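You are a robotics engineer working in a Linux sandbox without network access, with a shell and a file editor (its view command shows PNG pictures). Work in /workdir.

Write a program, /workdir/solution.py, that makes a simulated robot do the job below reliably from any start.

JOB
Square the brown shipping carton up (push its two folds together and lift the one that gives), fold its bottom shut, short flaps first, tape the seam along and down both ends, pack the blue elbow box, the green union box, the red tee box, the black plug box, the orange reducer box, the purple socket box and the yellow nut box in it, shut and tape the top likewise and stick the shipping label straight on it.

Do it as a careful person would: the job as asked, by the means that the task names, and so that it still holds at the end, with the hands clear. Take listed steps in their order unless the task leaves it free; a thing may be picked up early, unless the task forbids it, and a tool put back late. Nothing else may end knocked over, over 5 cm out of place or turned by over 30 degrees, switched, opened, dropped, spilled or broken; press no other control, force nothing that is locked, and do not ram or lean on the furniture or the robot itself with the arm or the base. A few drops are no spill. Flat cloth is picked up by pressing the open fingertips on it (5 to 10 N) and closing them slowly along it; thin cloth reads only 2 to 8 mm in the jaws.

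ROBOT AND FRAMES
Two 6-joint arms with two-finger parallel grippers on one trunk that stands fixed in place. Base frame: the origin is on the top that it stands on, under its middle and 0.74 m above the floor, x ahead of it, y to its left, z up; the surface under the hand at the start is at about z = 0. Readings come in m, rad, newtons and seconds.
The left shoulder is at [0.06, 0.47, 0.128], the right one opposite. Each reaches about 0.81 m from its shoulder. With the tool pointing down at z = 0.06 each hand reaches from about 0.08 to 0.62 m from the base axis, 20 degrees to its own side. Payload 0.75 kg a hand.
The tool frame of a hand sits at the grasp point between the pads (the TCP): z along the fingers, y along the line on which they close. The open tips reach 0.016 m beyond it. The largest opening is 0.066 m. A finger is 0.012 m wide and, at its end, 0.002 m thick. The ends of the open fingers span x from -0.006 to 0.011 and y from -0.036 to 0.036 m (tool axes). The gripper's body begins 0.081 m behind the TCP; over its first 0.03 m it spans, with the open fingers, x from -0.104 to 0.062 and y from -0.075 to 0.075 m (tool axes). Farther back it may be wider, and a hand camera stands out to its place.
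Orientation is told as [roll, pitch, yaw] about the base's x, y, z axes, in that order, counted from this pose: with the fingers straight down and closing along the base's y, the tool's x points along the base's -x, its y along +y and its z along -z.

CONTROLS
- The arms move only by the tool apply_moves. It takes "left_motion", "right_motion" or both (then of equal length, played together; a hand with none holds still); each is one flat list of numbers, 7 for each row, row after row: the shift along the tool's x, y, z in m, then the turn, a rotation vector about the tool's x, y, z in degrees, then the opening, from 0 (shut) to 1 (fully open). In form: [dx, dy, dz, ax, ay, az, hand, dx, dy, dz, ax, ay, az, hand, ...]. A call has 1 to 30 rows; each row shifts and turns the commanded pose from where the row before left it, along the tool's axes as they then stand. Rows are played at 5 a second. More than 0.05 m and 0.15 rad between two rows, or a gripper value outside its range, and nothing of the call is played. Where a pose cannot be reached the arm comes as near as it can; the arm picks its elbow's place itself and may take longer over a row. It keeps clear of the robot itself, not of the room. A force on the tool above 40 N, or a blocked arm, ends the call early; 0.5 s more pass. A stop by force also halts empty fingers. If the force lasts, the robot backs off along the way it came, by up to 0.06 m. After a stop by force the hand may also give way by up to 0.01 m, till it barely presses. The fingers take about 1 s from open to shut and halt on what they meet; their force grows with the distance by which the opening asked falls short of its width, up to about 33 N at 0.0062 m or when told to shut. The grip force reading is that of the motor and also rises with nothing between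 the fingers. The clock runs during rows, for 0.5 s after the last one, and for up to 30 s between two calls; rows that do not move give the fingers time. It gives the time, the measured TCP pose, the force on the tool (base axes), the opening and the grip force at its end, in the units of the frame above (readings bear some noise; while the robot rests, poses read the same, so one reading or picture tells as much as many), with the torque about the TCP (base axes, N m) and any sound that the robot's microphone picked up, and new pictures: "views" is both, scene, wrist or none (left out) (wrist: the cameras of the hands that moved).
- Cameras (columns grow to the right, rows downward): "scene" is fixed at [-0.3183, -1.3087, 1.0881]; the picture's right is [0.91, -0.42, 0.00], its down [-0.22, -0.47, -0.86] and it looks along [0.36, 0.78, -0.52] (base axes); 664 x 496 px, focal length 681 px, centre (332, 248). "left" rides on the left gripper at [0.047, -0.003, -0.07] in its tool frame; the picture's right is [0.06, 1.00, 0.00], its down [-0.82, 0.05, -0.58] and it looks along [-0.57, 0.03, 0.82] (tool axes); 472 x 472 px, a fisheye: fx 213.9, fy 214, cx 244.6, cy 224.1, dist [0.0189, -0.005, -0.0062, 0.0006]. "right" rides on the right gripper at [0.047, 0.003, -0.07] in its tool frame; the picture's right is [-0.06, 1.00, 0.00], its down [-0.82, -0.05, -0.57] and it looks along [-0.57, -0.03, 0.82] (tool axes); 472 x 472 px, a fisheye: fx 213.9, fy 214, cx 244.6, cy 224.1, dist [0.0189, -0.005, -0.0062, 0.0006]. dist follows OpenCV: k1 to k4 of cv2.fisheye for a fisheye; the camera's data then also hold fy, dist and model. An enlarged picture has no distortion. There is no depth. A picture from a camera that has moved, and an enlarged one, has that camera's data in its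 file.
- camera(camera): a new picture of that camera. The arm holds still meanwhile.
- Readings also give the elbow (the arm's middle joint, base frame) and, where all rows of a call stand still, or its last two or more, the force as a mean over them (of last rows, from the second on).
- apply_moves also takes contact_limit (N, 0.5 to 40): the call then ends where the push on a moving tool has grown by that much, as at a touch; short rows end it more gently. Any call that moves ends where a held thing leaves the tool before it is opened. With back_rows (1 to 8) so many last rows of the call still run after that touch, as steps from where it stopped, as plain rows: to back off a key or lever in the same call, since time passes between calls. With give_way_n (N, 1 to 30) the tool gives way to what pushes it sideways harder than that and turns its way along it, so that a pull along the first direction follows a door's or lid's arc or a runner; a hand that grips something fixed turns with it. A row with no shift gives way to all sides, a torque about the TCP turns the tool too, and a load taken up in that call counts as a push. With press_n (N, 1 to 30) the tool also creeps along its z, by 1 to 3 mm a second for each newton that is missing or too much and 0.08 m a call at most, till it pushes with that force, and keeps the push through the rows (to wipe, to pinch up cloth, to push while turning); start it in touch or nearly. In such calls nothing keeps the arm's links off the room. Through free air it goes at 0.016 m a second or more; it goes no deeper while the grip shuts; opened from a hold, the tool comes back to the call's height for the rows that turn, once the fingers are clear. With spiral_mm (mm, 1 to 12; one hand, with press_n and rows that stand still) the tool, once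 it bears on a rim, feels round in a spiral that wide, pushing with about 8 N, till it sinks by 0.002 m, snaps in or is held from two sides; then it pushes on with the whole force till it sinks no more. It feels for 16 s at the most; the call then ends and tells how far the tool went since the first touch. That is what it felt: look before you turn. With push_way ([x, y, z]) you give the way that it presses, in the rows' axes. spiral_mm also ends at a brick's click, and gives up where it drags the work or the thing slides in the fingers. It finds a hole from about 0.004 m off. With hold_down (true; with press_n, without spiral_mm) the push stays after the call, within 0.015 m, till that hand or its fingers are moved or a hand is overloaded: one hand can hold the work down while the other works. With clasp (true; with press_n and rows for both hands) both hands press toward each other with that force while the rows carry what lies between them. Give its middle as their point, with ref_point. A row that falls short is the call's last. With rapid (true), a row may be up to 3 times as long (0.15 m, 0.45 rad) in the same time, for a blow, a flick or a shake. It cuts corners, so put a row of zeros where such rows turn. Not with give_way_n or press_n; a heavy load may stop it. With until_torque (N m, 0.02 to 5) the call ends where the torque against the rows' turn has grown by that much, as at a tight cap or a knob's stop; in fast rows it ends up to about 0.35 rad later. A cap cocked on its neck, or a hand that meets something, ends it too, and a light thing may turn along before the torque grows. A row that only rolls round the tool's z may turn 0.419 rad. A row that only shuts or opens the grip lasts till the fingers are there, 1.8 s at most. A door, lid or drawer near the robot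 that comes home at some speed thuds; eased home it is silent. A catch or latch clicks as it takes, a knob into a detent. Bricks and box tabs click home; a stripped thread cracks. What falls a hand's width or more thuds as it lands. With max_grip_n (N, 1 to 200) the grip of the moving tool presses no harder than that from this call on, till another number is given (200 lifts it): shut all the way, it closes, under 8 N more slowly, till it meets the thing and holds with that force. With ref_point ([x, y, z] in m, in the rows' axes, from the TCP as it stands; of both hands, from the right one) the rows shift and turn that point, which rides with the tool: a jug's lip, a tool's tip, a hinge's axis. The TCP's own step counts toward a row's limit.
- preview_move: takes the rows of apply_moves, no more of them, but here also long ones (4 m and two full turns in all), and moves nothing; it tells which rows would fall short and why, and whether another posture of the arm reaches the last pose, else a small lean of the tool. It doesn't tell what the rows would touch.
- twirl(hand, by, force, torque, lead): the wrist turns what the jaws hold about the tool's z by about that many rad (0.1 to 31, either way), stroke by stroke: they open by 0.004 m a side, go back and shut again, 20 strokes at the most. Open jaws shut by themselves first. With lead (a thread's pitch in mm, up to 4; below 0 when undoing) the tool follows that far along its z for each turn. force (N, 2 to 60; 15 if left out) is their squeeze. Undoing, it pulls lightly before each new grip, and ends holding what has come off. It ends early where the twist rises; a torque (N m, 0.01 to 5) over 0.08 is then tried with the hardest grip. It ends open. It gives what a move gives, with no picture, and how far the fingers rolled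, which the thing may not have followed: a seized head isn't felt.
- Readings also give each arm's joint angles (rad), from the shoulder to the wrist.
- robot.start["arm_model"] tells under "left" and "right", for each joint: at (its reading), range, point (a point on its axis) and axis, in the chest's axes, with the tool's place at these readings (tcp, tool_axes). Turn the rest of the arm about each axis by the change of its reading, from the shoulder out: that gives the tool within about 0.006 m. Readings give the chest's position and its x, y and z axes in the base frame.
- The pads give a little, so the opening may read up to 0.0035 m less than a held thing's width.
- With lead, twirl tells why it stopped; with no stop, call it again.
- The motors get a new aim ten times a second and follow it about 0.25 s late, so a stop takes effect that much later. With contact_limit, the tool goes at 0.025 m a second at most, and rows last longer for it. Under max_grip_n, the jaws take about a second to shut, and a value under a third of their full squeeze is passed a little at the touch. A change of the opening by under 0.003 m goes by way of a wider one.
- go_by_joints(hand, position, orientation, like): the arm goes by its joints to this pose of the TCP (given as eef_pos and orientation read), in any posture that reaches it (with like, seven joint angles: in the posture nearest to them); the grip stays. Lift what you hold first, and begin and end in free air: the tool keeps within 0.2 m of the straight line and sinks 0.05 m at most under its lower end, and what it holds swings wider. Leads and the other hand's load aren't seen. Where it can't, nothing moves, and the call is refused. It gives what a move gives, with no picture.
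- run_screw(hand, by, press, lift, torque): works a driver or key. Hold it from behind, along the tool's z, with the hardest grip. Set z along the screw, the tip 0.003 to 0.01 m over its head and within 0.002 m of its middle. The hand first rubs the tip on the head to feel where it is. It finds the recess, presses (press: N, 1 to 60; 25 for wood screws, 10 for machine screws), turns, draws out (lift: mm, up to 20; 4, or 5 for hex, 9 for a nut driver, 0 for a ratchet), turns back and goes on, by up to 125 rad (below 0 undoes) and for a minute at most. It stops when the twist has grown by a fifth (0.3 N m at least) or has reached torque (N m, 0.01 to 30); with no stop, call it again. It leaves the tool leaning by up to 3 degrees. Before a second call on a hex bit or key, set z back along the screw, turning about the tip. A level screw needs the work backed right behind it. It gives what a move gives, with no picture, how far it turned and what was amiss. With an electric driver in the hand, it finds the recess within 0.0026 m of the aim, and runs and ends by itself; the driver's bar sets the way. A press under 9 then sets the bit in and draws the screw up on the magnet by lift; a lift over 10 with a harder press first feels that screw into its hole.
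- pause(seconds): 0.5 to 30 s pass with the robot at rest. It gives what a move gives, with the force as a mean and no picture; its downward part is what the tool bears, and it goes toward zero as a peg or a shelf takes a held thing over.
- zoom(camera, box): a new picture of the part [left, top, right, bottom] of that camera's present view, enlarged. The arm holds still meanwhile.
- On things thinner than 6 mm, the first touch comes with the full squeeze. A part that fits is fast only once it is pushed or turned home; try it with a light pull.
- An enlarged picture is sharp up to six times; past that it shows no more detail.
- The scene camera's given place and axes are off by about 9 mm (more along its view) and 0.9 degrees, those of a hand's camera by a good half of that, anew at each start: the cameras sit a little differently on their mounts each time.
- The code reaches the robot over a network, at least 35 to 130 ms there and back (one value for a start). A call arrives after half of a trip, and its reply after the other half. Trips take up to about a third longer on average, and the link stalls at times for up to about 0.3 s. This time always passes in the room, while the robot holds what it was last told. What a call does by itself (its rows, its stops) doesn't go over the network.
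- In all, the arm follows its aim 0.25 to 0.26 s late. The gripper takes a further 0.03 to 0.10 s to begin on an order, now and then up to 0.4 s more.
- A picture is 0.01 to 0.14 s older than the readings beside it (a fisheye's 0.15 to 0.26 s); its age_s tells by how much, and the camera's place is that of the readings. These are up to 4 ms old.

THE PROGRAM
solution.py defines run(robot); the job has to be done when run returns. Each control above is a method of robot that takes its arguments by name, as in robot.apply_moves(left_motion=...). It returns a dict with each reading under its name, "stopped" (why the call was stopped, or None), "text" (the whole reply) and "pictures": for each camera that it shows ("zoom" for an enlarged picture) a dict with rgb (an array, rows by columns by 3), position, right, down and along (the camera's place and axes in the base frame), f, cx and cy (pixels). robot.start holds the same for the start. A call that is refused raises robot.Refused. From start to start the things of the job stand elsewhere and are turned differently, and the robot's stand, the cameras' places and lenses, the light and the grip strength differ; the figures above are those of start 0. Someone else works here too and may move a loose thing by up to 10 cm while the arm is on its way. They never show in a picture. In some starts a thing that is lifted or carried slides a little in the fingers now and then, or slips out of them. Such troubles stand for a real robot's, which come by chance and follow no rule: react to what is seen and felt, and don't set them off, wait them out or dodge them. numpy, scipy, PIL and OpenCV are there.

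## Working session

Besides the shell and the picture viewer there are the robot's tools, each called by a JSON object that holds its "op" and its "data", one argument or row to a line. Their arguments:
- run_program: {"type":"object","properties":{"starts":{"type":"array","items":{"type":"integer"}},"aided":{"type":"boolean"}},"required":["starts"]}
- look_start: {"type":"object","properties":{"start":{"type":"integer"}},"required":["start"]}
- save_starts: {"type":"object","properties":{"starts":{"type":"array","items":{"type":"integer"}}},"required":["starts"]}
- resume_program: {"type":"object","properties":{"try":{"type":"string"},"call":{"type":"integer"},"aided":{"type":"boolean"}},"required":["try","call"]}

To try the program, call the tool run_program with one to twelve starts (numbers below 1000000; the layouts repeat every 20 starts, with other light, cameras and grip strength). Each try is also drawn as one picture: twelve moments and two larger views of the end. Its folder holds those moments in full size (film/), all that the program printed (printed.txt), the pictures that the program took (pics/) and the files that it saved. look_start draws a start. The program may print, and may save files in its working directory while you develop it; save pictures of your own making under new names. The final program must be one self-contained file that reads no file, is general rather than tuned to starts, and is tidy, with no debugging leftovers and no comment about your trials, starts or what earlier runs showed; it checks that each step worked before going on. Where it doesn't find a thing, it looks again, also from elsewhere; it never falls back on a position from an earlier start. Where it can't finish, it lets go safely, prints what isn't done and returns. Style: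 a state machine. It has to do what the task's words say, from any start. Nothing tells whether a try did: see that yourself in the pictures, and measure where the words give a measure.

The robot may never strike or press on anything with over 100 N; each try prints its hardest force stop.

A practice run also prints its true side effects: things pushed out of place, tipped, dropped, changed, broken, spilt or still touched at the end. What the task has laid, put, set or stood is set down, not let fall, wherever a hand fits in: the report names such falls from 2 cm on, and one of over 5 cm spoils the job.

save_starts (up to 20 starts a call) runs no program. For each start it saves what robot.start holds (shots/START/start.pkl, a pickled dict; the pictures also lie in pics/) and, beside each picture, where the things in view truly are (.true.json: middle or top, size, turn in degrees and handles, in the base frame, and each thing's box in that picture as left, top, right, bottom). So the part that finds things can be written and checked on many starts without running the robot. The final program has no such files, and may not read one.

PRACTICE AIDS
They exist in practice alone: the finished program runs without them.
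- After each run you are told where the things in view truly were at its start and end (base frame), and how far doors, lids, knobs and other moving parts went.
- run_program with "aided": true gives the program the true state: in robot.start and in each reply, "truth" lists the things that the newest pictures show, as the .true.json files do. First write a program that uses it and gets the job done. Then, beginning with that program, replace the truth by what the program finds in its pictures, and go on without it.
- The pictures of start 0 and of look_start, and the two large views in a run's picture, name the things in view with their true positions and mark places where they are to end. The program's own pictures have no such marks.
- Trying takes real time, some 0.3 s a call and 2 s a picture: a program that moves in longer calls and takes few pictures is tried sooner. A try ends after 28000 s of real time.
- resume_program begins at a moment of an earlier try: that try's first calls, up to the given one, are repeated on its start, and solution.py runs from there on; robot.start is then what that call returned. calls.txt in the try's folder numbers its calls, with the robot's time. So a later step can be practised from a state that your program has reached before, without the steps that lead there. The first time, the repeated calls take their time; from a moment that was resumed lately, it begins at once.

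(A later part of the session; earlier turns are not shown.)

```bash
cd /workdir; mkdir -p dev tmp; cat > dev/mont.py <<'E'
import sys
from PIL import Image, ImageDraw
def mont(files,out,cols,scale=1.0,crop=None,labels=None):
    ims=[Image.open(f).convert('RGB') if isinstance(f,str) else Image.fromarray(f) for f in files]
    if crop: ims=[i.crop(crop) for i in ims]
    ims=[i.resize((int(i.width*scale),int(i.height*scale)),Image.LANCZOS) for i in ims]
    w=max(i.width for i in ims);h=max(i.height for i in ims)
    rows=(len(ims)+cols-1)//cols
    M=Image.new('RGB',(w*cols,h*rows))
    for k,i in enumerate(ims):
        d=ImageDraw.Draw(i)
        t=labels[k] if labels else (files[k][-28:] if isinstance(files[k],str) else str(k))
        d.rectangle((0,0,6*len(t)+4,12),fill=(0,0,0)); d.text((2,0),t,fill=(255,255,0))
        M.paste(i,((k%cols)*w,(k//cols)*h))
    M.save(out)
if __name__=='__main__':
    mont(sys.argv[4:],sys.argv[1],int(sys.argv[2]),float(sys.argv[3]))
E
python3 -c "
import sys; sys.path.insert(0,'dev')
from mont import mont
mont([f'shots/{i}/pics/000_scene.png' for i in range(0,9)],'tmp/m1.png',3,1.3,(130,110,600,450))
mont([f'shots/{i}/pics/000_scene.png' for i in range(9,20)],'tmp/m2.png',4,1.0,(130,110,600,450))
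"
python3 - <<'E'
import json
for i in range(20):
    T={t['name']:t for t in json.load(open(f'/workdir/shots/{i}/pics/000_scene.true.json'))['things']}
    print(i)
    for n,t in T.items():
        if 'box' in n and n.endswith('box'): continue
        print('   ',n,{k:v for k,v in t.items() if k not in('name','box','tilt','moves','shut_open')})
    print('    boxes',[(n.split()[0],t['centre'][:2],t['yaw']) for n,t in T.items() if n.endswith('box')], {tuple(t['size']) for n,t in T.items() if n.endswith('box')})
E
```

```text
0
    brown shipping carton {'centre': [0.282, 0.129, 0.002], 'size': [0.22, 0.101, 0.004], 'yaw': -74.0, 'foot_top_z': [0.0, 0.004]}
    brown shipping carton inside {'top': [0.239, 0.117, 0.079], 'size': [0.208, 0.138], 'yaw': -74.0}
    shipping label {'centre': [0.268, -0.219, 0.075], 'size': [0.076, 0.114, 0.0], 'yaw': -90.0, 'foot_top_z': [0.075, 0.076]}
    red tape gun {'centre': [0.382, -0.39, 0.029], 'size': [0.307, 0.125, 0.058], 'yaw': -13.0, 'foot_top_z': [0.0, 0.058], 'handles': [[0.287, -0.386, 0.029]]}
    label feeder {'centre': [0.294, -0.219, 0.038], 'size': [0.12, 0.118, 0.075], 'yaw': -90.0, 'foot_top_z': [0.0, 0.075]}
    brown shipping carton left top flap {'centre': [0.354, 0.185, 0.008], 'handles': [[0.383, 0.193, 0.008]], 'axis': [-0.27, 0.96, -0.03], 'pivot': [0.318, 0.175, 0.008], 'now': 0.0}
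    brown shipping carton front top flap {'centre': [0.367, 0.152, 0.002], 'handles': [[0.396, 0.16, 0.002]], 'axis': [0.27, -0.96, 0.0], 'pivot': [0.331, 0.142, 0.002], 'now': 0.0}
    brown shipping carton left wall {'centre': [0.272, 0.162, 0.008], 'axis': [-0.96, -0.27, 0.0], 'pivot': [0.293, 0.09, 0.009], 'now': 2.0}
    orange t-shirt {'centre': [0.23, -0.793, 0.026], 'corners': [[0.114, -0.66, 0.019], [0.151, -0.884, 0.005], [0.325, -0.928, 0.009], [0.264, -0.646, 0.002]], 'top_z': 0.074}
    boxes [('blue', [0.271, 0.304], 67.0), ('green', [0.476, 0.09], 132.0), ('red', [0.359, 0.332], 120.0), ('black', [0.463, 0.178], 139.0), ('orange', [0.188, 0.378], -2.0), ('purple', [0.523, 0.38], -111.0), ('yellow', [0.285, 0.446], 159.0)] {(0.06, 0.042, 0.036)}
1
    brown shipping carton {'centre': [0.18, 0.066, 0.002], 'size': [0.22, 0.101, 0.004], 'yaw': -86.0, 'foot_top_z': [0.0, 0.004]}
    brown shipping carton inside {'top': [0.135, 0.062, 0.079], 'size': [0.208, 0.138], 'yaw': -86.0}
    shipping label {'centre': [0.297, -0.29, 0.075], 'size': [0.076, 0.114, 0.0], 'yaw': -74.0, 'foot_top_z': [0.075, 0.076]}
    brown shipping carton back top flap {'centre': [0.28, -0.077, 0.011], 'handles': [[0.309, -0.075, 0.011]], 'axis': [-0.07, 1.0, 0.0], 'pivot': [0.242, -0.08, 0.011], 'now': 0.0}
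    brown shipping carton front top flap {'centre': [0.268, 0.072, 0.002], 'handles': [[0.298, 0.075, 0.002]], 'axis': [0.07, -1.0, 0.0], 'pivot': [0.23, 0.07, 0.002], 'now': 0.0}
    brown shipping carton left top flap {'centre': [0.262, 0.107, 0.008], 'handles': [[0.292, 0.109, 0.008]], 'axis': [-0.07, 1.0, -0.03], 'pivot': [0.224, 0.104, 0.008], 'now': 0.0}
    brown shipping carton back wall {'centre': [0.191, -0.084, 0.011], 'axis': [-1.0, -0.07, 0.0], 'pivot': [0.199, -0.193, 0.009], 'now': 178.0}
    brown shipping carton left wall {'centre': [0.177, 0.101, 0.008], 'axis': [-1.0, -0.07, 0.0], 'pivot': [0.183, 0.026, 0.009], 'now': 2.0}
    carton leaflet {'centre': [0.547, -0.044, 0.133], 'size': [0.42, 0.193, 0.265], 'yaw': -93.0, 'foot_top_z': [0.0, 0.265]}
    boxes [('blue', [0.288, 0.231], 93.0), ('green', [0.455, 0.255], 0.0), ('red', [0.179, 0.283], -67.0), ('black', [0.384, 0.334], 122.0), ('orange', [0.074, 0.299], -124.0), ('purple', [0.064, 0.202], 83.0), ('yellow', [0.294, 0.379], 58.0)] {(0.06, 0.042, 0.036)}
2
    brown shipping carton {'centre': [0.307, 0.112, 0.002], 'size': [0.22, 0.101, 0.004], 'yaw': -79.0, 'foot_top_z': [0.0, 0.004]}
    brown shipping carton inside {'top': [0.263, 0.104, 0.079], 'size': [0.208, 0.138], 'yaw': -79.0}
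    shipping label {'centre': [0.34, -0.22, 0.075], 'size': [0.076, 0.114, 0.0], 'yaw': -94.0, 'foot_top_z': [0.075, 0.076]}
    red tape gun {'centre': [0.337, -0.429, 0.029], 'size': [0.307, 0.125, 0.058], 'yaw': 22.0, 'foot_top_z': [0.0, 0.058], 'handles': [[0.256, -0.479, 0.029]]}
    label feeder {'centre': [0.366, -0.222, 0.038], 'size': [0.12, 0.118, 0.075], 'yaw': -94.0, 'foot_top_z': [0.0, 0.075]}
    brown shipping carton left wall {'centre': [0.3, 0.147, 0.008], 'axis': [-0.98, -0.19, 0.0], 'pivot': [0.314, 0.073, 0.009], 'now': 2.0}
    brown shipping carton left top flap {'centre': [0.384, 0.163, 0.008], 'handles': [[0.413, 0.169, 0.008]], 'axis': [-0.19, 0.98, -0.03], 'pivot': [0.346, 0.156, 0.008], 'now': 0.0}
    brown shipping carton left bottom flap {'centre': [0.217, 0.131, 0.008], 'handles': [[0.192, 0.101, 0.009]], 'axis': [0.19, -0.98, 0.03], 'pivot': [0.254, 0.138, 0.008], 'now': 0.0}
    brown shipping carton front top flap {'centre': [0.394, 0.129, 0.002], 'handles': [[0.423, 0.135, 0.002]], 'axis': [0.19, -0.98, 0.0], 'pivot': [0.357, 0.122, 0.002], 'now': 0.0}
    boxes [('blue', [0.214, 0.41], -96.0), ('green', [0.561, 0.32], 167.0), ('red', [0.405, 0.283], 99.0), ('black', [0.303, 0.304], -114.0), ('orange', [0.426, 0.385], -32.0), ('purple', [0.118, 0.233], -48.0), ('yellow', [0.39, 0.498], 64.0)] {(0.06, 0.042, 0.036)}
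3
    brown shipping carton {'centre': [0.335, 0.054, 0.002], 'size': [0.22, 0.101, 0.004], 'yaw': -92.0, 'foot_top_z': [0.0, 0.004]}
    brown shipping carton inside {'top': [0.29, 0.056, 0.079], 'size': [0.208, 0.138], 'yaw': -92.0}
    shipping label {'centre': [0.227, -0.267, 0.075], 'size': [0.076, 0.114, 0.0], 'yaw': -106.0, 'foot_top_z': [0.075, 0.076]}
    brown shipping carton front bottom flap {'centre': [0.246, 0.058, 0.002], 'handles': [[0.218, 0.095, 0.002]], 'axis': [0.04, 1.0, 0.0], 'pivot': [0.284, 0.056, 0.002], 'now': 0.0}
    brown shipping carton back wall {'centre': [0.329, -0.095, 0.011], 'axis': [-1.0, 0.04, 0.0], 'pivot': [0.324, -0.205, 0.009], 'now': 178.0}
    brown shipping carton left bottom flap {'centre': [0.252, 0.093, 0.008], 'handles': [[0.221, 0.07, 0.009]], 'axis': [-0.04, -1.0, 0.03], 'pivot': [0.29, 0.091, 0.008], 'now': 0.0}
    brown shipping carton back bottom flap {'centre': [0.24, -0.092, 0.011], 'handles': [[0.209, -0.126, 0.011]], 'axis': [-0.04, -1.0, 0.0], 'pivot': [0.278, -0.093, 0.011], 'now': 0.0}
    brown shipping carton left wall {'centre': [0.336, 0.089, 0.008], 'axis': [-1.0, 0.04, 0.0], 'pivot': [0.333, 0.014, 0.009], 'now': 2.0}
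    brown shipping carton front top flap {'centre': [0.424, 0.051, 0.002], 'handles': [[0.453, 0.049, 0.002]], 'axis': [-0.04, -1.0, 0.0], 'pivot': [0.386, 0.052, 0.002], 'now': 0.0}
    boxes [('blue', [0.09, 0.319], -146.0), ('green', [0.424, 0.428], -91.0), ('red', [0.394, 0.314], 160.0), ('black', [0.165, 0.222], 73.0), ('orange', [0.187, 0.328], 77.0), ('purple', [0.071, 0.217], 2.0), ('yellow', [0.252, 0.241], 55.0)] {(0.06, 0.042, 0.036)}
4
    brown shipping carton {'centre': [0.308, 0.052, 0.002], 'size': [0.22, 0.101, 0.004], 'yaw': -83.0, 'foot_top_z': [0.0, 0.004]}
    brown shipping carton inside {'top': [0.263, 0.047, 0.079], 'size': [0.208, 0.138], 'yaw': -83.0}
    shipping label {'centre': [0.102, -0.268, 0.075], 'size': [0.076, 0.114, 0.0], 'yaw': -58.0, 'foot_top_z': [0.075, 0.076]}
    red tape gun {'centre': [0.375, -0.471, 0.029], 'size': [0.307, 0.125, 0.058], 'yaw': -7.0, 'foot_top_z': [0.0, 0.058], 'handles': [[0.28, -0.476, 0.029]]}
    label feeder {'centre': [0.124, -0.254, 0.038], 'size': [0.12, 0.118, 0.075], 'yaw': -58.0, 'foot_top_z': [0.0, 0.075]}
    brown shipping carton right wall {'centre': [0.329, -0.132, 0.004], 'axis': [-0.99, -0.12, 0.0], 'pivot': [0.32, -0.057, 0.004], 'now': 2.0}
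    brown shipping carton right top flap {'centre': [0.413, -0.122, 0.004], 'handles': [[0.443, -0.118, 0.004]], 'axis': [0.12, -0.99, 0.03], 'pivot': [0.375, -0.126, 0.004], 'now': -0.0}
    brown shipping carton right bottom flap {'centre': [0.245, -0.141, 0.004], 'handles': [[0.212, -0.121, 0.004]], 'axis': [-0.12, 0.99, -0.03], 'pivot': [0.283, -0.137, 0.004], 'now': -0.0}
    brown shipping carton back wall {'centre': [0.325, -0.097, 0.011], 'axis': [-0.99, -0.12, 0.0], 'pivot': [0.338, -0.206, 0.009], 'now': 178.0}
    boxes [('blue', [0.357, 0.365], 173.0), ('green', [0.259, 0.45], -59.0), ('red', [0.125, 0.249], -162.0), ('black', [0.062, 0.328], -2.0), ('orange', [0.221, 0.338], -26.0), ('purple', [0.484, 0.371], -23.0), ('yellow', [0.349, 0.243], 74.0)] {(0.06, 0.042, 0.036)}
5
    brown shipping carton {'centre': [0.374, 0.078, 0.002], 'size': [0.22, 0.101, 0.004], 'yaw': -87.0, 'foot_top_z': [0.0, 0.004]}
    brown shipping carton inside {'top': [0.329, 0.076, 0.079], 'size': [0.208, 0.138], 'yaw': -87.0}
    shipping label {'centre': [0.322, -0.246, 0.075], 'size': [0.076, 0.114, 0.0], 'yaw': -90.0, 'foot_top_z': [0.075, 0.076]}
    red tape gun {'centre': [0.351, -0.431, 0.029], 'size': [0.307, 0.125, 0.058], 'yaw': 7.0, 'foot_top_z': [0.0, 0.058], 'handles': [[0.261, -0.46, 0.029]]}
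    label feeder {'centre': [0.348, -0.247, 0.038], 'size': [0.12, 0.118, 0.075], 'yaw': -90.0, 'foot_top_z': [0.0, 0.075]}
    brown shipping carton left wall {'centre': [0.372, 0.113, 0.008], 'axis': [-1.0, -0.04, 0.0], 'pivot': [0.375, 0.038, 0.009], 'now': 2.0}
    brown shipping carton left bottom flap {'centre': [0.287, 0.11, 0.008], 'handles': [[0.259, 0.084, 0.009]], 'axis': [0.04, -1.0, 0.03], 'pivot': [0.325, 0.111, 0.008], 'now': 0.0}
    orange t-shirt {'centre': [0.23, -0.793, 0.026], 'corners': [[0.114, -0.66, 0.019], [0.151, -0.884, 0.005], [0.325, -0.928, 0.009], [0.264, -0.646, 0.002]], 'top_z': 0.074}
    brown shipping carton left top flap {'centre': [0.457, 0.117, 0.008], 'handles': [[0.487, 0.118, 0.008]], 'axis': [-0.04, 1.0, -0.03], 'pivot': [0.419, 0.115, 0.008], 'now': 0.0}
    boxes [('blue', [0.114, 0.024], 70.0), ('green', [0.146, 0.151], -47.0), ('red', [0.539, 0.394], -82.0), ('black', [0.371, 0.35], -35.0), ('orange', [0.14, 0.275], 74.0), ('purple', [0.265, 0.276], 42.0), ('yellow', [0.257, 0.497], 90.0)] {(0.06, 0.042, 0.036)}
6
    brown shipping carton {'centre': [0.349, 0.099, 0.002], 'size': [0.22, 0.101, 0.004], 'yaw': -98.0, 'foot_top_z': [0.0, 0.004]}
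    brown shipping carton inside {'top': [0.305, 0.105, 0.079], 'size': [0.208, 0.138], 'yaw': -98.0}
    shipping label {'centre': [0.237, -0.243, 0.075], 'size': [0.076, 0.114, 0.0], 'yaw': -84.0, 'foot_top_z': [0.075, 0.076]}
    red tape gun {'centre': [0.355, -0.391, 0.029], 'size': [0.307, 0.125, 0.058], 'yaw': 1.0, 'foot_top_z': [0.0, 0.058], 'handles': [[0.262, -0.41, 0.029]]}
    label feeder {'centre': [0.262, -0.24, 0.038], 'size': [0.12, 0.118, 0.075], 'yaw': -84.0, 'foot_top_z': [0.0, 0.075]}
    orange t-shirt {'centre': [0.23, -0.793, 0.026], 'corners': [[0.114, -0.66, 0.019], [0.151, -0.884, 0.005], [0.325, -0.928, 0.009], [0.264, -0.646, 0.002]], 'top_z': 0.074}
    brown shipping carton left bottom flap {'centre': [0.27, 0.146, 0.008], 'handles': [[0.237, 0.126, 0.009]], 'axis': [-0.14, -0.99, 0.03], 'pivot': [0.308, 0.141, 0.008], 'now': 0.0}
    brown shipping carton left wall {'centre': [0.354, 0.134, 0.008], 'axis': [-0.99, 0.14, 0.0], 'pivot': [0.343, 0.06, 0.009], 'now': 2.0}
    brown shipping carton right top flap {'centre': [0.407, -0.096, 0.004], 'handles': [[0.436, -0.1, 0.004]], 'axis': [-0.14, -0.99, 0.03], 'pivot': [0.369, -0.091, 0.004], 'now': -0.0}
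    boxes [('blue', [0.578, 0.348], -56.0), ('green', [0.316, 0.399], 119.0), ('red', [0.453, 0.318], -164.0), ('black', [0.194, 0.311], -46.0), ('orange', [0.17, 0.091], 84.0), ('purple', [0.362, 0.3], 101.0), ('yellow', [0.232, 0.419], 61.0)] {(0.06, 0.042, 0.036)}
7
    brown shipping carton {'centre': [0.316, 0.112, 0.002], 'size': [0.22, 0.101, 0.004], 'yaw': -82.0, 'foot_top_z': [0.0, 0.004]}
    brown shipping carton inside {'top': [0.272, 0.105, 0.079], 'size': [0.208, 0.138], 'yaw': -82.0}
    shipping label {'centre': [0.214, -0.229, 0.075], 'size': [0.076, 0.114, 0.0], 'yaw': -85.0, 'foot_top_z': [0.075, 0.076]}
    red tape gun {'centre': [0.377, -0.402, 0.029], 'size': [0.307, 0.125, 0.058], 'yaw': 4.0, 'foot_top_z': [0.0, 0.058], 'handles': [[0.285, -0.427, 0.029]]}
    label feeder {'centre': [0.24, -0.227, 0.038], 'size': [0.12, 0.118, 0.075], 'yaw': -85.0, 'foot_top_z': [0.0, 0.075]}
    brown shipping carton left wall {'centre': [0.312, 0.146, 0.008], 'axis': [-0.99, -0.14, 0.0], 'pivot': [0.322, 0.072, 0.009], 'now': 2.0}
    brown shipping carton left bottom flap {'centre': [0.228, 0.135, 0.008], 'handles': [[0.201, 0.107, 0.009]], 'axis': [0.14, -0.99, 0.03], 'pivot': [0.265, 0.14, 0.008], 'now': 0.0}
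    brown shipping carton left top flap {'centre': [0.396, 0.158, 0.008], 'handles': [[0.425, 0.162, 0.008]], 'axis': [-0.14, 0.99, -0.03], 'pivot': [0.358, 0.153, 0.008], 'now': 0.0}
    brown shipping carton front bottom flap {'centre': [0.229, 0.099, 0.002], 'handles': [[0.194, 0.131, 0.002]], 'axis': [-0.14, 0.99, 0.0], 'pivot': [0.266, 0.105, 0.002], 'now': 0.0}
    boxes [('blue', [0.144, 0.215], -134.0), ('green', [0.438, 0.267], -160.0), ('red', [0.499, 0.354], 154.0), ('black', [0.404, 0.491], 49.0), ('orange', [0.1, 0.298], -158.0), ('purple', [0.275, 0.377], 20.0), ('yellow', [0.305, 0.284], -18.0)] {(0.06, 0.042, 0.036)}
8
    brown shipping carton {'centre': [0.359, 0.103, 0.002], 'size': [0.22, 0.101, 0.004], 'yaw': -95.0, 'foot_top_z': [0.0, 0.004]}
    brown shipping carton inside {'top': [0.315, 0.107, 0.079], 'size': [0.208, 0.138], 'yaw': -95.0}
    shipping label {'centre': [0.272, -0.227, 0.075], 'size': [0.076, 0.114, 0.0], 'yaw': -84.0, 'foot_top_z': [0.075, 0.076]}
    brown shipping carton back bottom flap {'centre': [0.257, -0.038, 0.011], 'handles': [[0.224, -0.071, 0.011]], 'axis': [-0.09, -1.0, 0.0], 'pivot': [0.295, -0.042, 0.011], 'now': 0.0}
    brown shipping carton back wall {'centre': [0.346, -0.046, 0.011], 'axis': [-1.0, 0.09, 0.0], 'pivot': [0.336, -0.156, 0.009], 'now': 178.0}
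    brown shipping carton front bottom flap {'centre': [0.271, 0.111, 0.002], 'handles': [[0.244, 0.149, 0.002]], 'axis': [0.09, 1.0, 0.0], 'pivot': [0.309, 0.107, 0.002], 'now': 0.0}
    brown shipping carton left bottom flap {'centre': [0.278, 0.146, 0.008], 'handles': [[0.246, 0.124, 0.009]], 'axis': [-0.09, -1.0, 0.03], 'pivot': [0.316, 0.142, 0.008], 'now': 0.0}
    brown shipping carton left wall {'centre': [0.362, 0.138, 0.008], 'axis': [-1.0, 0.09, 0.0], 'pivot': [0.356, 0.063, 0.009], 'now': 2.0}
    brown shipping carton back top flap {'centre': [0.434, -0.054, 0.011], 'handles': [[0.464, -0.057, 0.011]], 'axis': [0.09, 1.0, 0.0], 'pivot': [0.396, -0.051, 0.011], 'now': 0.0}
    boxes [('blue', [0.235, 0.339], 86.0), ('green', [0.453, 0.286], -178.0), ('red', [0.574, 0.31], 158.0), ('black', [0.256, 0.484], 179.0), ('orange', [0.102, 0.188], -174.0), ('purple', [0.365, 0.495], 124.0), ('yellow', [0.337, 0.311], -133.0)] {(0.06, 0.042, 0.036)}
9
    brown shipping carton {'centre': [0.369, 0.089, 0.002], 'size': [0.22, 0.101, 0.004], 'yaw': -98.0, 'foot_top_z': [0.0, 0.004]}
    brown shipping carton inside {'top': [0.324, 0.095, 0.079], 'size': [0.208, 0.138], 'yaw': -98.0}
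    shipping label {'centre': [0.255, -0.223, 0.075], 'size': [0.076, 0.114, 0.0], 'yaw': -104.0, 'foot_top_z': [0.075, 0.076]}
    red tape gun {'centre': [0.357, -0.44, 0.029], 'size': [0.307, 0.125, 0.058], 'yaw': -7.0, 'foot_top_z': [0.0, 0.058], 'handles': [[0.262, -0.446, 0.029]]}
< truncated lines 105-120 >
... 0.142, 0.002]], 'axis': [0.01, 1.0, 0.0], 'pivot': [0.33, 0.106, 0.002], 'now': 0.0}
    boxes [('blue', [0.335, 0.287], -140.0), ('green', [0.29, 0.414], -81.0), ('red', [0.549, 0.378], -123.0), ('black', [0.473, 0.454], -174.0), ('orange', [0.16, 0.297], 15.0), ('purple', [0.225, 0.388], 87.0), ('yellow', [0.174, 0.169], -85.0)] {(0.06, 0.042, 0.036)}
11
    brown shipping carton {'centre': [0.348, 0.081, 0.002], 'size': [0.22, 0.101, 0.004], 'yaw': -84.0, 'foot_top_z': [0.0, 0.004]}
    brown shipping carton inside {'top': [0.303, 0.077, 0.079], 'size': [0.208, 0.138], 'yaw': -84.0}
    shipping label {'centre': [0.372, -0.276, 0.075], 'size': [0.076, 0.114, 0.0], 'yaw': -101.0, 'foot_top_z': [0.075, 0.076]}
    red tape gun {'centre': [0.455, -0.487, 0.029], 'size': [0.307, 0.125, 0.058], 'yaw': 1.0, 'foot_top_z': [0.0, 0.058], 'handles': [[0.362, -0.507, 0.029]]}
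    label feeder {'centre': [0.398, -0.281, 0.038], 'size': [0.12, 0.118, 0.075], 'yaw': -101.0, 'foot_top_z': [0.0, 0.075]}
    brown shipping carton left wall {'centre': [0.344, 0.116, 0.008], 'axis': [-0.99, -0.1, 0.0], 'pivot': [0.352, 0.042, 0.009], 'now': 2.0}
    brown shipping carton left bottom flap {'centre': [0.26, 0.108, 0.008], 'handles': [[0.233, 0.081, 0.009]], 'axis': [0.1, -0.99, 0.03], 'pivot': [0.298, 0.112, 0.008], 'now': 0.0}
    brown shipping carton left top flap {'centre': [0.429, 0.125, 0.008], 'handles': [[0.458, 0.128, 0.008]], 'axis': [-0.1, 0.99, -0.03], 'pivot': [0.391, 0.121, 0.008], 'now': 0.0}
    brown shipping carton front bottom flap {'centre': [0.259, 0.073, 0.002], 'handles': [[0.226, 0.105, 0.002]], 'axis': [-0.1, 0.99, 0.0], 'pivot': [0.297, 0.076, 0.002], 'now': 0.0}
    boxes [('blue', [0.357, 0.284], -81.0), ('green', [0.266, 0.449], -173.0), ('red', [0.135, 0.048], 167.0), ('black', [0.233, 0.343], 175.0), ('orange', [0.547, 0.212], -9.0), ('purple', [0.142, 0.165], 52.0), ('yellow', [0.454, 0.305], 163.0)] {(0.06, 0.042, 0.036)}
12
    brown shipping carton {'centre': [0.364, 0.108, 0.002], 'size': [0.22, 0.101, 0.004], 'yaw': -90.0, 'foot_top_z': [0.0, 0.004]}
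    brown shipping carton inside {'top': [0.319, 0.108, 0.079], 'size': [0.208, 0.138], 'yaw': -90.0}
    shipping label {'centre': [0.307, -0.234, 0.075], 'size': [0.076, 0.114, 0.0], 'yaw': -88.0, 'foot_top_z': [0.075, 0.076]}
    red tape gun {'centre': [0.329, -0.403, 0.029], 'size': [0.307, 0.125, 0.058], 'yaw': 11.0, 'foot_top_z': [0.0, 0.058], 'handles': [[0.24, -0.439, 0.029]]}
    label feeder {'centre': [0.333, -0.233, 0.038], 'size': [0.12, 0.118, 0.075], 'yaw': -88.0, 'foot_top_z': [0.0, 0.075]}
    orange t-shirt {'centre': [0.23, -0.793, 0.026], 'corners': [[0.114, -0.66, 0.019], [0.151, -0.884, 0.005], [0.325, -0.928, 0.009], [0.264, -0.646, 0.002]], 'top_z': 0.074}
    brown shipping carton left wall {'centre': [0.364, 0.143, 0.008], 'axis': [-1.0, -0.01, 0.0], 'pivot': [0.364, 0.068, 0.009], 'now': 2.0}
    brown shipping carton left bottom flap {'centre': [0.279, 0.143, 0.008], 'handles': [[0.249, 0.119, 0.009]], 'axis': [0.01, -1.0, 0.03], 'pivot': [0.317, 0.143, 0.008], 'now': 0.0}
    brown shipping carton right top flap {'centre': [0.45, -0.076, 0.004], 'handles': [[0.48, -0.076, 0.004]], 'axis': [0.01, -1.0, 0.03], 'pivot': [0.412, -0.077, 0.004], 'now': -0.0}
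    boxes [('blue', [0.27, 0.538], -24.0), ('green', [0.252, 0.298], -36.0), ('red', [0.488, 0.435], -62.0), ('black', [0.423, 0.347], -146.0), ('orange', [0.14, 0.148], -14.0), ('purple', [0.256, 0.4], 43.0), ('yellow', [0.599, 0.293], 71.0)] {(0.06, 0.042, 0.036)}
13
    brown shipping carton {'centre': [0.344, 0.11, 0.002], 'size': [0.22, 0.101, 0.004], 'yaw': -91.0, 'foot_top_z': [0.0, 0.004]}
    brown shipping carton inside {'top': [0.3, 0.111, 0.079], 'size': [0.208, 0.138], 'yaw': -91.0}
    shipping label {'centre': [0.225, -0.235, 0.075], 'size': [0.076, 0.114, 0.0], 'yaw': -81.0, 'foot_top_z': [0.075, 0.076]}
    brown shipping carton back bottom flap {'centre': [0.254, -0.039, 0.011], 'handles': [[0.223, -0.074, 0.011]], 'axis': [-0.01, -1.0, 0.0], 'pivot': [0.292, -0.039, 0.011], 'now': 0.0}
    brown shipping carton back wall {'centre': [0.342, -0.04, 0.011], 'axis': [-1.0, 0.01, 0.0], 'pivot': [0.341, -0.15, 0.009], 'now': 178.0}
    brown shipping carton front bottom flap {'centre': [0.255, 0.111, 0.002], 'handles': [[0.226, 0.147, 0.002]], 'axis': [0.01, 1.0, 0.0], 'pivot': [0.294, 0.111, 0.002], 'now': 0.0}
    brown shipping carton back top flap {'centre': [0.431, -0.041, 0.011], 'handles': [[0.461, -0.041, 0.011]], 'axis': [0.01, 1.0, 0.0], 'pivot': [0.393, -0.04, 0.011], 'now': 0.0}
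    brown shipping carton left bottom flap {'centre': [0.26, 0.146, 0.008], 'handles': [[0.23, 0.123, 0.009]], 'axis': [-0.01, -1.0, 0.03], 'pivot': [0.298, 0.146, 0.008], 'now': 0.0}
    brown shipping carton left wall {'centre': [0.345, 0.145, 0.008], 'axis': [-1.0, 0.01, 0.0], 'pivot': [0.344, 0.07, 0.009], 'now': 2.0}
    boxes [('blue', [0.252, 0.266], -86.0), ('green', [0.127, 0.174], 174.0), ('red', [0.342, 0.282], -146.0), ('black', [0.469, 0.388], 122.0), ('orange', [0.432, 0.49], 107.0), ('purple', [0.259, 0.375], -158.0), ('yellow', [0.245, 0.461], -63.0)] {(0.06, 0.042, 0.036)}
14
    brown shipping carton {'centre': [0.33, 0.108, 0.002], 'size': [0.22, 0.101, 0.004], 'yaw': -102.0, 'foot_top_z': [0.0, 0.004]}
    brown shipping carton inside {'top': [0.287, 0.117, 0.079], 'size': [0.208, 0.138], 'yaw': -102.0}
    shipping label {'centre': [0.343, -0.231, 0.075], 'size': [0.076, 0.114, 0.0], 'yaw': -89.0, 'foot_top_z': [0.075, 0.076]}
    red tape gun {'centre': [0.343, -0.409, 0.029], 'size': [0.307, 0.125, 0.058], 'yaw': 3.0, 'foot_top_z': [0.0, 0.058], 'handles': [[0.251, -0.431, 0.029]]}
    label feeder {'centre': [0.369, -0.231, 0.038], 'size': [0.12, 0.118, 0.075], 'yaw': -89.0, 'foot_top_z': [0.0, 0.075]}
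    orange t-shirt {'centre': [0.23, -0.793, 0.026], 'corners': [[0.114, -0.66, 0.019], [0.151, -0.884, 0.005], [0.325, -0.928, 0.009], [0.264, -0.646, 0.002]], 'top_z': 0.074}
    brown shipping carton left bottom flap {'centre': [0.255, 0.16, 0.008], 'handles': [[0.221, 0.143, 0.009]], 'axis': [-0.21, -0.98, 0.03], 'pivot': [0.292, 0.152, 0.008], 'now': 0.0}
    brown shipping carton left wall {'centre': [0.338, 0.142, 0.008], 'axis': [-0.98, 0.21, 0.0], 'pivot': [0.322, 0.069, 0.009], 'now': 2.0}
    brown shipping carton front bottom flap {'centre': [0.244, 0.127, 0.002], 'handles': [[0.222, 0.168, 0.002]], 'axis': [0.21, 0.98, 0.0], 'pivot': [0.281, 0.119, 0.002], 'now': 0.0}
    boxes [('blue', [0.161, 0.129], -179.0), ('green', [0.256, 0.29], 177.0), ('red', [0.39, 0.277], -81.0), ('black', [0.586, 0.236], -11.0), ('orange', [0.268, 0.365], -14.0), ('purple', [0.3, 0.467], 109.0), ('yellow', [0.385, 0.37], 141.0)] {(0.06, 0.042, 0.036)}
15
    brown shipping carton {'centre': [0.235, 0.057, 0.002], 'size': [0.22, 0.101, 0.004], 'yaw': -111.0, 'foot_top_z': [0.0, 0.004]}
    brown shipping carton inside {'top': [0.193, 0.074, 0.079], 'size': [0.208, 0.138], 'yaw': -111.0}
    shipping label {'centre': [0.323, -0.283, 0.075], 'size': [0.076, 0.114, 0.0], 'yaw': -77.0, 'foot_top_z': [0.075, 0.076]}
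    brown shipping carton front top flap {'centre': [0.318, 0.025, 0.002], 'handles': [[0.345, 0.014, 0.002]], 'axis': [-0.36, -0.93, 0.0], 'pivot': [0.282, 0.039, 0.002], 'now': 0.0}
    brown shipping carton left top flap {'centre': [0.327, 0.059, 0.008], 'handles': [[0.355, 0.048, 0.008]], 'axis': [0.36, 0.93, -0.03], 'pivot': [0.291, 0.073, 0.008], 'now': 0.0}
    brown shipping carton left wall {'centre': [0.248, 0.09, 0.008], 'axis': [-0.93, 0.36, 0.0], 'pivot': [0.22, 0.02, 0.009], 'now': 2.0}
    brown shipping carton back top flap {'centre': [0.263, -0.115, 0.011], 'handles': [[0.291, -0.126, 0.011]], 'axis': [0.36, 0.93, 0.0], 'pivot': [0.227, -0.101, 0.011], 'now': 0.0}
    brown shipping carton back wall {'centre': [0.18, -0.082, 0.011], 'axis': [-0.93, 0.36, 0.0], 'pivot': [0.14, -0.185, 0.009], 'now': 178.0}
    brown shipping carton left bottom flap {'centre': [0.169, 0.121, 0.008], 'handles': [[0.132, 0.11, 0.009]], 'axis': [-0.36, -0.93, 0.03], 'pivot': [0.204, 0.107, 0.008], 'now': 0.0}
    boxes [('blue', [0.543, 0.258], -122.0), ('green', [0.269, 0.245], 32.0), ('red', [0.426, 0.273], -101.0), ('black', [0.488, 0.409], -88.0), ('orange', [0.225, 0.352], -69.0), ('purple', [0.231, 0.452], -71.0), ('yellow', [0.399, 0.368], 170.0)] {(0.06, 0.042, 0.036)}
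16
    brown shipping carton {'centre': [0.372, 0.179, 0.002], 'size': [0.22, 0.101, 0.004], 'yaw': -106.0, 'foot_top_z': [0.0, 0.004]}
    brown shipping carton inside {'top': [0.329, 0.191, 0.079], 'size': [0.208, 0.138], 'yaw': -106.0}
    shipping label {'centre': [0.285, -0.166, 0.075], 'size': [0.076, 0.114, 0.0], 'yaw': -96.0, 'foot_top_z': [0.075, 0.076]}
    red tape gun {'centre': [0.327, -0.381, 0.029], 'size': [0.307, 0.125, 0.058], 'yaw': 15.0, 'foot_top_z': [0.0, 0.058], 'handles': [[0.241, -0.421, 0.029]]}
    brown shipping carton left bottom flap {'centre': [0.3, 0.236, 0.008], 'handles': [[0.264, 0.221, 0.009]], 'axis': [-0.28, -0.96, 0.03], 'pivot': [0.336, 0.226, 0.008], 'now': 0.0}
    brown shipping carton left wall {'centre': [0.381, 0.213, 0.008], 'axis': [-0.96, 0.28, 0.0], 'pivot': [0.361, 0.141, 0.009], 'now': 2.0}
    brown shipping carton front bottom flap {'centre': [0.286, 0.203, 0.002], 'handles': [[0.268, 0.246, 0.002]], 'axis': [0.28, 0.96, 0.0], 'pivot': [0.323, 0.193, 0.002], 'now': 0.0}
    brown shipping carton left top flap {'centre': [0.463, 0.189, 0.008], 'handles': [[0.492, 0.181, 0.008]], 'axis': [0.28, 0.96, -0.03], 'pivot': [0.426, 0.2, 0.008], 'now': 0.0}
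    label feeder {'centre': [0.311, -0.169, 0.038], 'size': [0.12, 0.118, 0.075], 'yaw': -96.0, 'foot_top_z': [0.0, 0.075]}
    boxes [('blue', [0.272, 0.39], 101.0), ('green', [0.149, 0.271], 16.0), ('red', [0.318, 0.492], 108.0), ('black', [0.507, 0.354], -144.0), ('orange', [0.393, 0.34], 177.0), ('purple', [0.221, 0.511], -158.0), ('yellow', [0.403, 0.455], -96.0)] {(0.06, 0.042, 0.036)}
17
    brown shipping carton {'centre': [0.337, 0.093, 0.002], 'size': [0.22, 0.101, 0.004], 'yaw': -91.0, 'foot_top_z': [0.0, 0.004]}
    brown shipping carton inside {'top': [0.292, 0.094, 0.079], 'size': [0.208, 0.138], 'yaw': -91.0}
    shipping label {'centre': [0.35, -0.241, 0.075], 'size': [0.076, 0.114, 0.0], 'yaw': -89.0, 'foot_top_z': [0.075, 0.076]}
    brown shipping carton back bottom flap {'centre': [0.245, -0.055, 0.011], 'handles': [[0.215, -0.09, 0.011]], 'axis': [-0.02, -1.0, 0.0], 'pivot': [0.283, -0.056, 0.011], 'now': 0.0}
    brown shipping carton back wall {'centre': [0.334, -0.057, 0.011], 'axis': [-1.0, 0.02, 0.0], 'pivot': [0.332, -0.167, 0.009], 'now': 178.0}
    brown shipping carton front bottom flap {'centre': [0.248, 0.095, 0.002], 'handles': [[0.219, 0.131, 0.002]], 'axis': [0.02, 1.0, 0.0], 'pivot': [0.286, 0.094, 0.002], 'now': 0.0}
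    brown shipping carton left bottom flap {'centre': [0.253, 0.13, 0.008], 'handles': [[0.222, 0.106, 0.009]], 'axis': [-0.02, -1.0, 0.03], 'pivot': [0.291, 0.129, 0.008], 'now': 0.0}
    brown shipping carton left wall {'centre': [0.337, 0.128, 0.008], 'axis': [-1.0, 0.02, 0.0], 'pivot': [0.336, 0.053, 0.009], 'now': 2.0}
    brown shipping carton back top flap {'centre': [0.423, -0.059, 0.011], 'handles': [[0.452, -0.059, 0.011]], 'axis': [0.02, 1.0, 0.0], 'pivot': [0.385, -0.058, 0.011], 'now': 0.0}
    boxes [('blue', [0.138, 0.169], -16.0), ('green', [0.401, 0.443], 136.0), ('red', [0.362, 0.284], 164.0), ('black', [0.452, 0.285], 142.0), ('orange', [0.297, 0.434], -37.0), ('purple', [0.184, 0.367], 109.0), ('yellow', [0.586, 0.317], 88.0)] {(0.06, 0.042, 0.036)}
18
    brown shipping carton {'centre': [0.332, 0.102, 0.002], 'size': [0.22, 0.101, 0.004], 'yaw': -83.0, 'foot_top_z': [0.0, 0.004]}
    brown shipping carton inside {'top': [0.287, 0.096, 0.079], 'size': [0.208, 0.138], 'yaw': -83.0}
    shipping label {'centre': [0.33, -0.223, 0.075], 'size': [0.076, 0.114, 0.0], 'yaw': -85.0, 'foot_top_z': [0.075, 0.076]}
    red tape gun {'centre': [0.465, -0.431, 0.029], 'size': [0.307, 0.125, 0.058], 'yaw': -5.0, 'foot_top_z': [0.0, 0.058], 'handles': [[0.37, -0.44, 0.029]]}
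    label feeder {'centre': [0.356, -0.221, 0.038], 'size': [0.12, 0.118, 0.075], 'yaw': -85.0, 'foot_top_z': [0.0, 0.075]}
    brown shipping carton left top flap {'centre': [0.412, 0.147, 0.008], 'handles': [[0.441, 0.151, 0.008]], 'axis': [-0.12, 0.99, -0.03], 'pivot': [0.374, 0.142, 0.008], 'now': 0.0}
    brown shipping carton left wall {'centre': [0.327, 0.137, 0.008], 'axis': [-0.99, -0.12, 0.0], 'pivot': [0.337, 0.062, 0.009], 'now': 2.0}
    brown shipping carton left bottom flap {'centre': [0.243, 0.126, 0.008], 'handles': [[0.216, 0.099, 0.009]], 'axis': [0.12, -0.99, 0.03], 'pivot': [0.281, 0.131, 0.008], 'now': 0.0}
    brown shipping carton front top flap {'centre': [0.42, 0.113, 0.002], 'handles': [[0.449, 0.116, 0.002]], 'axis': [0.12, -0.99, 0.0], 'pivot': [0.382, 0.108, 0.002], 'now': 0.0}
    boxes [('blue', [0.578, 0.381], -113.0), ('green', [0.096, 0.302], -29.0), ('red', [0.288, 0.373], -111.0), ('black', [0.376, 0.433], 132.0), ('orange', [0.237, 0.264], 14.0), ('purple', [0.242, 0.517], -142.0), ('yellow', [0.378, 0.3], 43.0)] {(0.06, 0.042, 0.036)}
19
    brown shipping carton {'centre': [0.295, 0.059, 0.002], 'size': [0.22, 0.101, 0.004], 'yaw': -95.0, 'foot_top_z': [0.0, 0.004]}
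    brown shipping carton inside {'top': [0.251, 0.063, 0.079], 'size': [0.208, 0.138], 'yaw': -95.0}
    shipping label {'centre': [0.174, -0.283, 0.075], 'size': [0.076, 0.114, 0.0], 'yaw': -78.0, 'foot_top_z': [0.075, 0.076]}
    red tape gun {'centre': [0.465, -0.364, 0.029], 'size': [0.307, 0.125, 0.058], 'yaw': 20.0, 'foot_top_z': [0.0, 0.058], 'handles': [[0.383, -0.413, 0.029]]}
    label feeder {'centre': [0.2, -0.278, 0.038], 'size': [0.12, 0.118, 0.075], 'yaw': -78.0, 'foot_top_z': [0.0, 0.075]}
    brown shipping carton right top flap {'centre': [0.365, -0.132, 0.004], 'handles': [[0.395, -0.135, 0.004]], 'axis': [-0.08, -1.0, 0.03], 'pivot': [0.327, -0.129, 0.004], 'now': -0.0}
    brown shipping carton left bottom flap {'centre': [0.213, 0.101, 0.008], 'handles': [[0.182, 0.079, 0.009]], 'axis': [-0.08, -1.0, 0.03], 'pivot': [0.252, 0.098, 0.008], 'now': 0.0}
    brown shipping carton left wall {'centre': [0.298, 0.094, 0.008], 'axis': [-1.0, 0.08, 0.0], 'pivot': [0.292, 0.019, 0.009], 'now': 2.0}
    brown shipping carton right wall {'centre': [0.28, -0.126, 0.004], 'axis': [-1.0, 0.08, 0.0], 'pivot': [0.286, -0.051, 0.004], 'now': 2.0}
    boxes [('blue', [0.113, 0.099], 82.0), ('green', [0.26, 0.3], -64.0), ('red', [0.13, 0.214], -139.0), ('black', [0.139, 0.334], -136.0), ('orange', [0.349, 0.333], 14.0), ('purple', [0.382, 0.238], 40.0), ('yellow', [0.259, 0.454], -33.0)] {(0.06, 0.042, 0.036)}
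```

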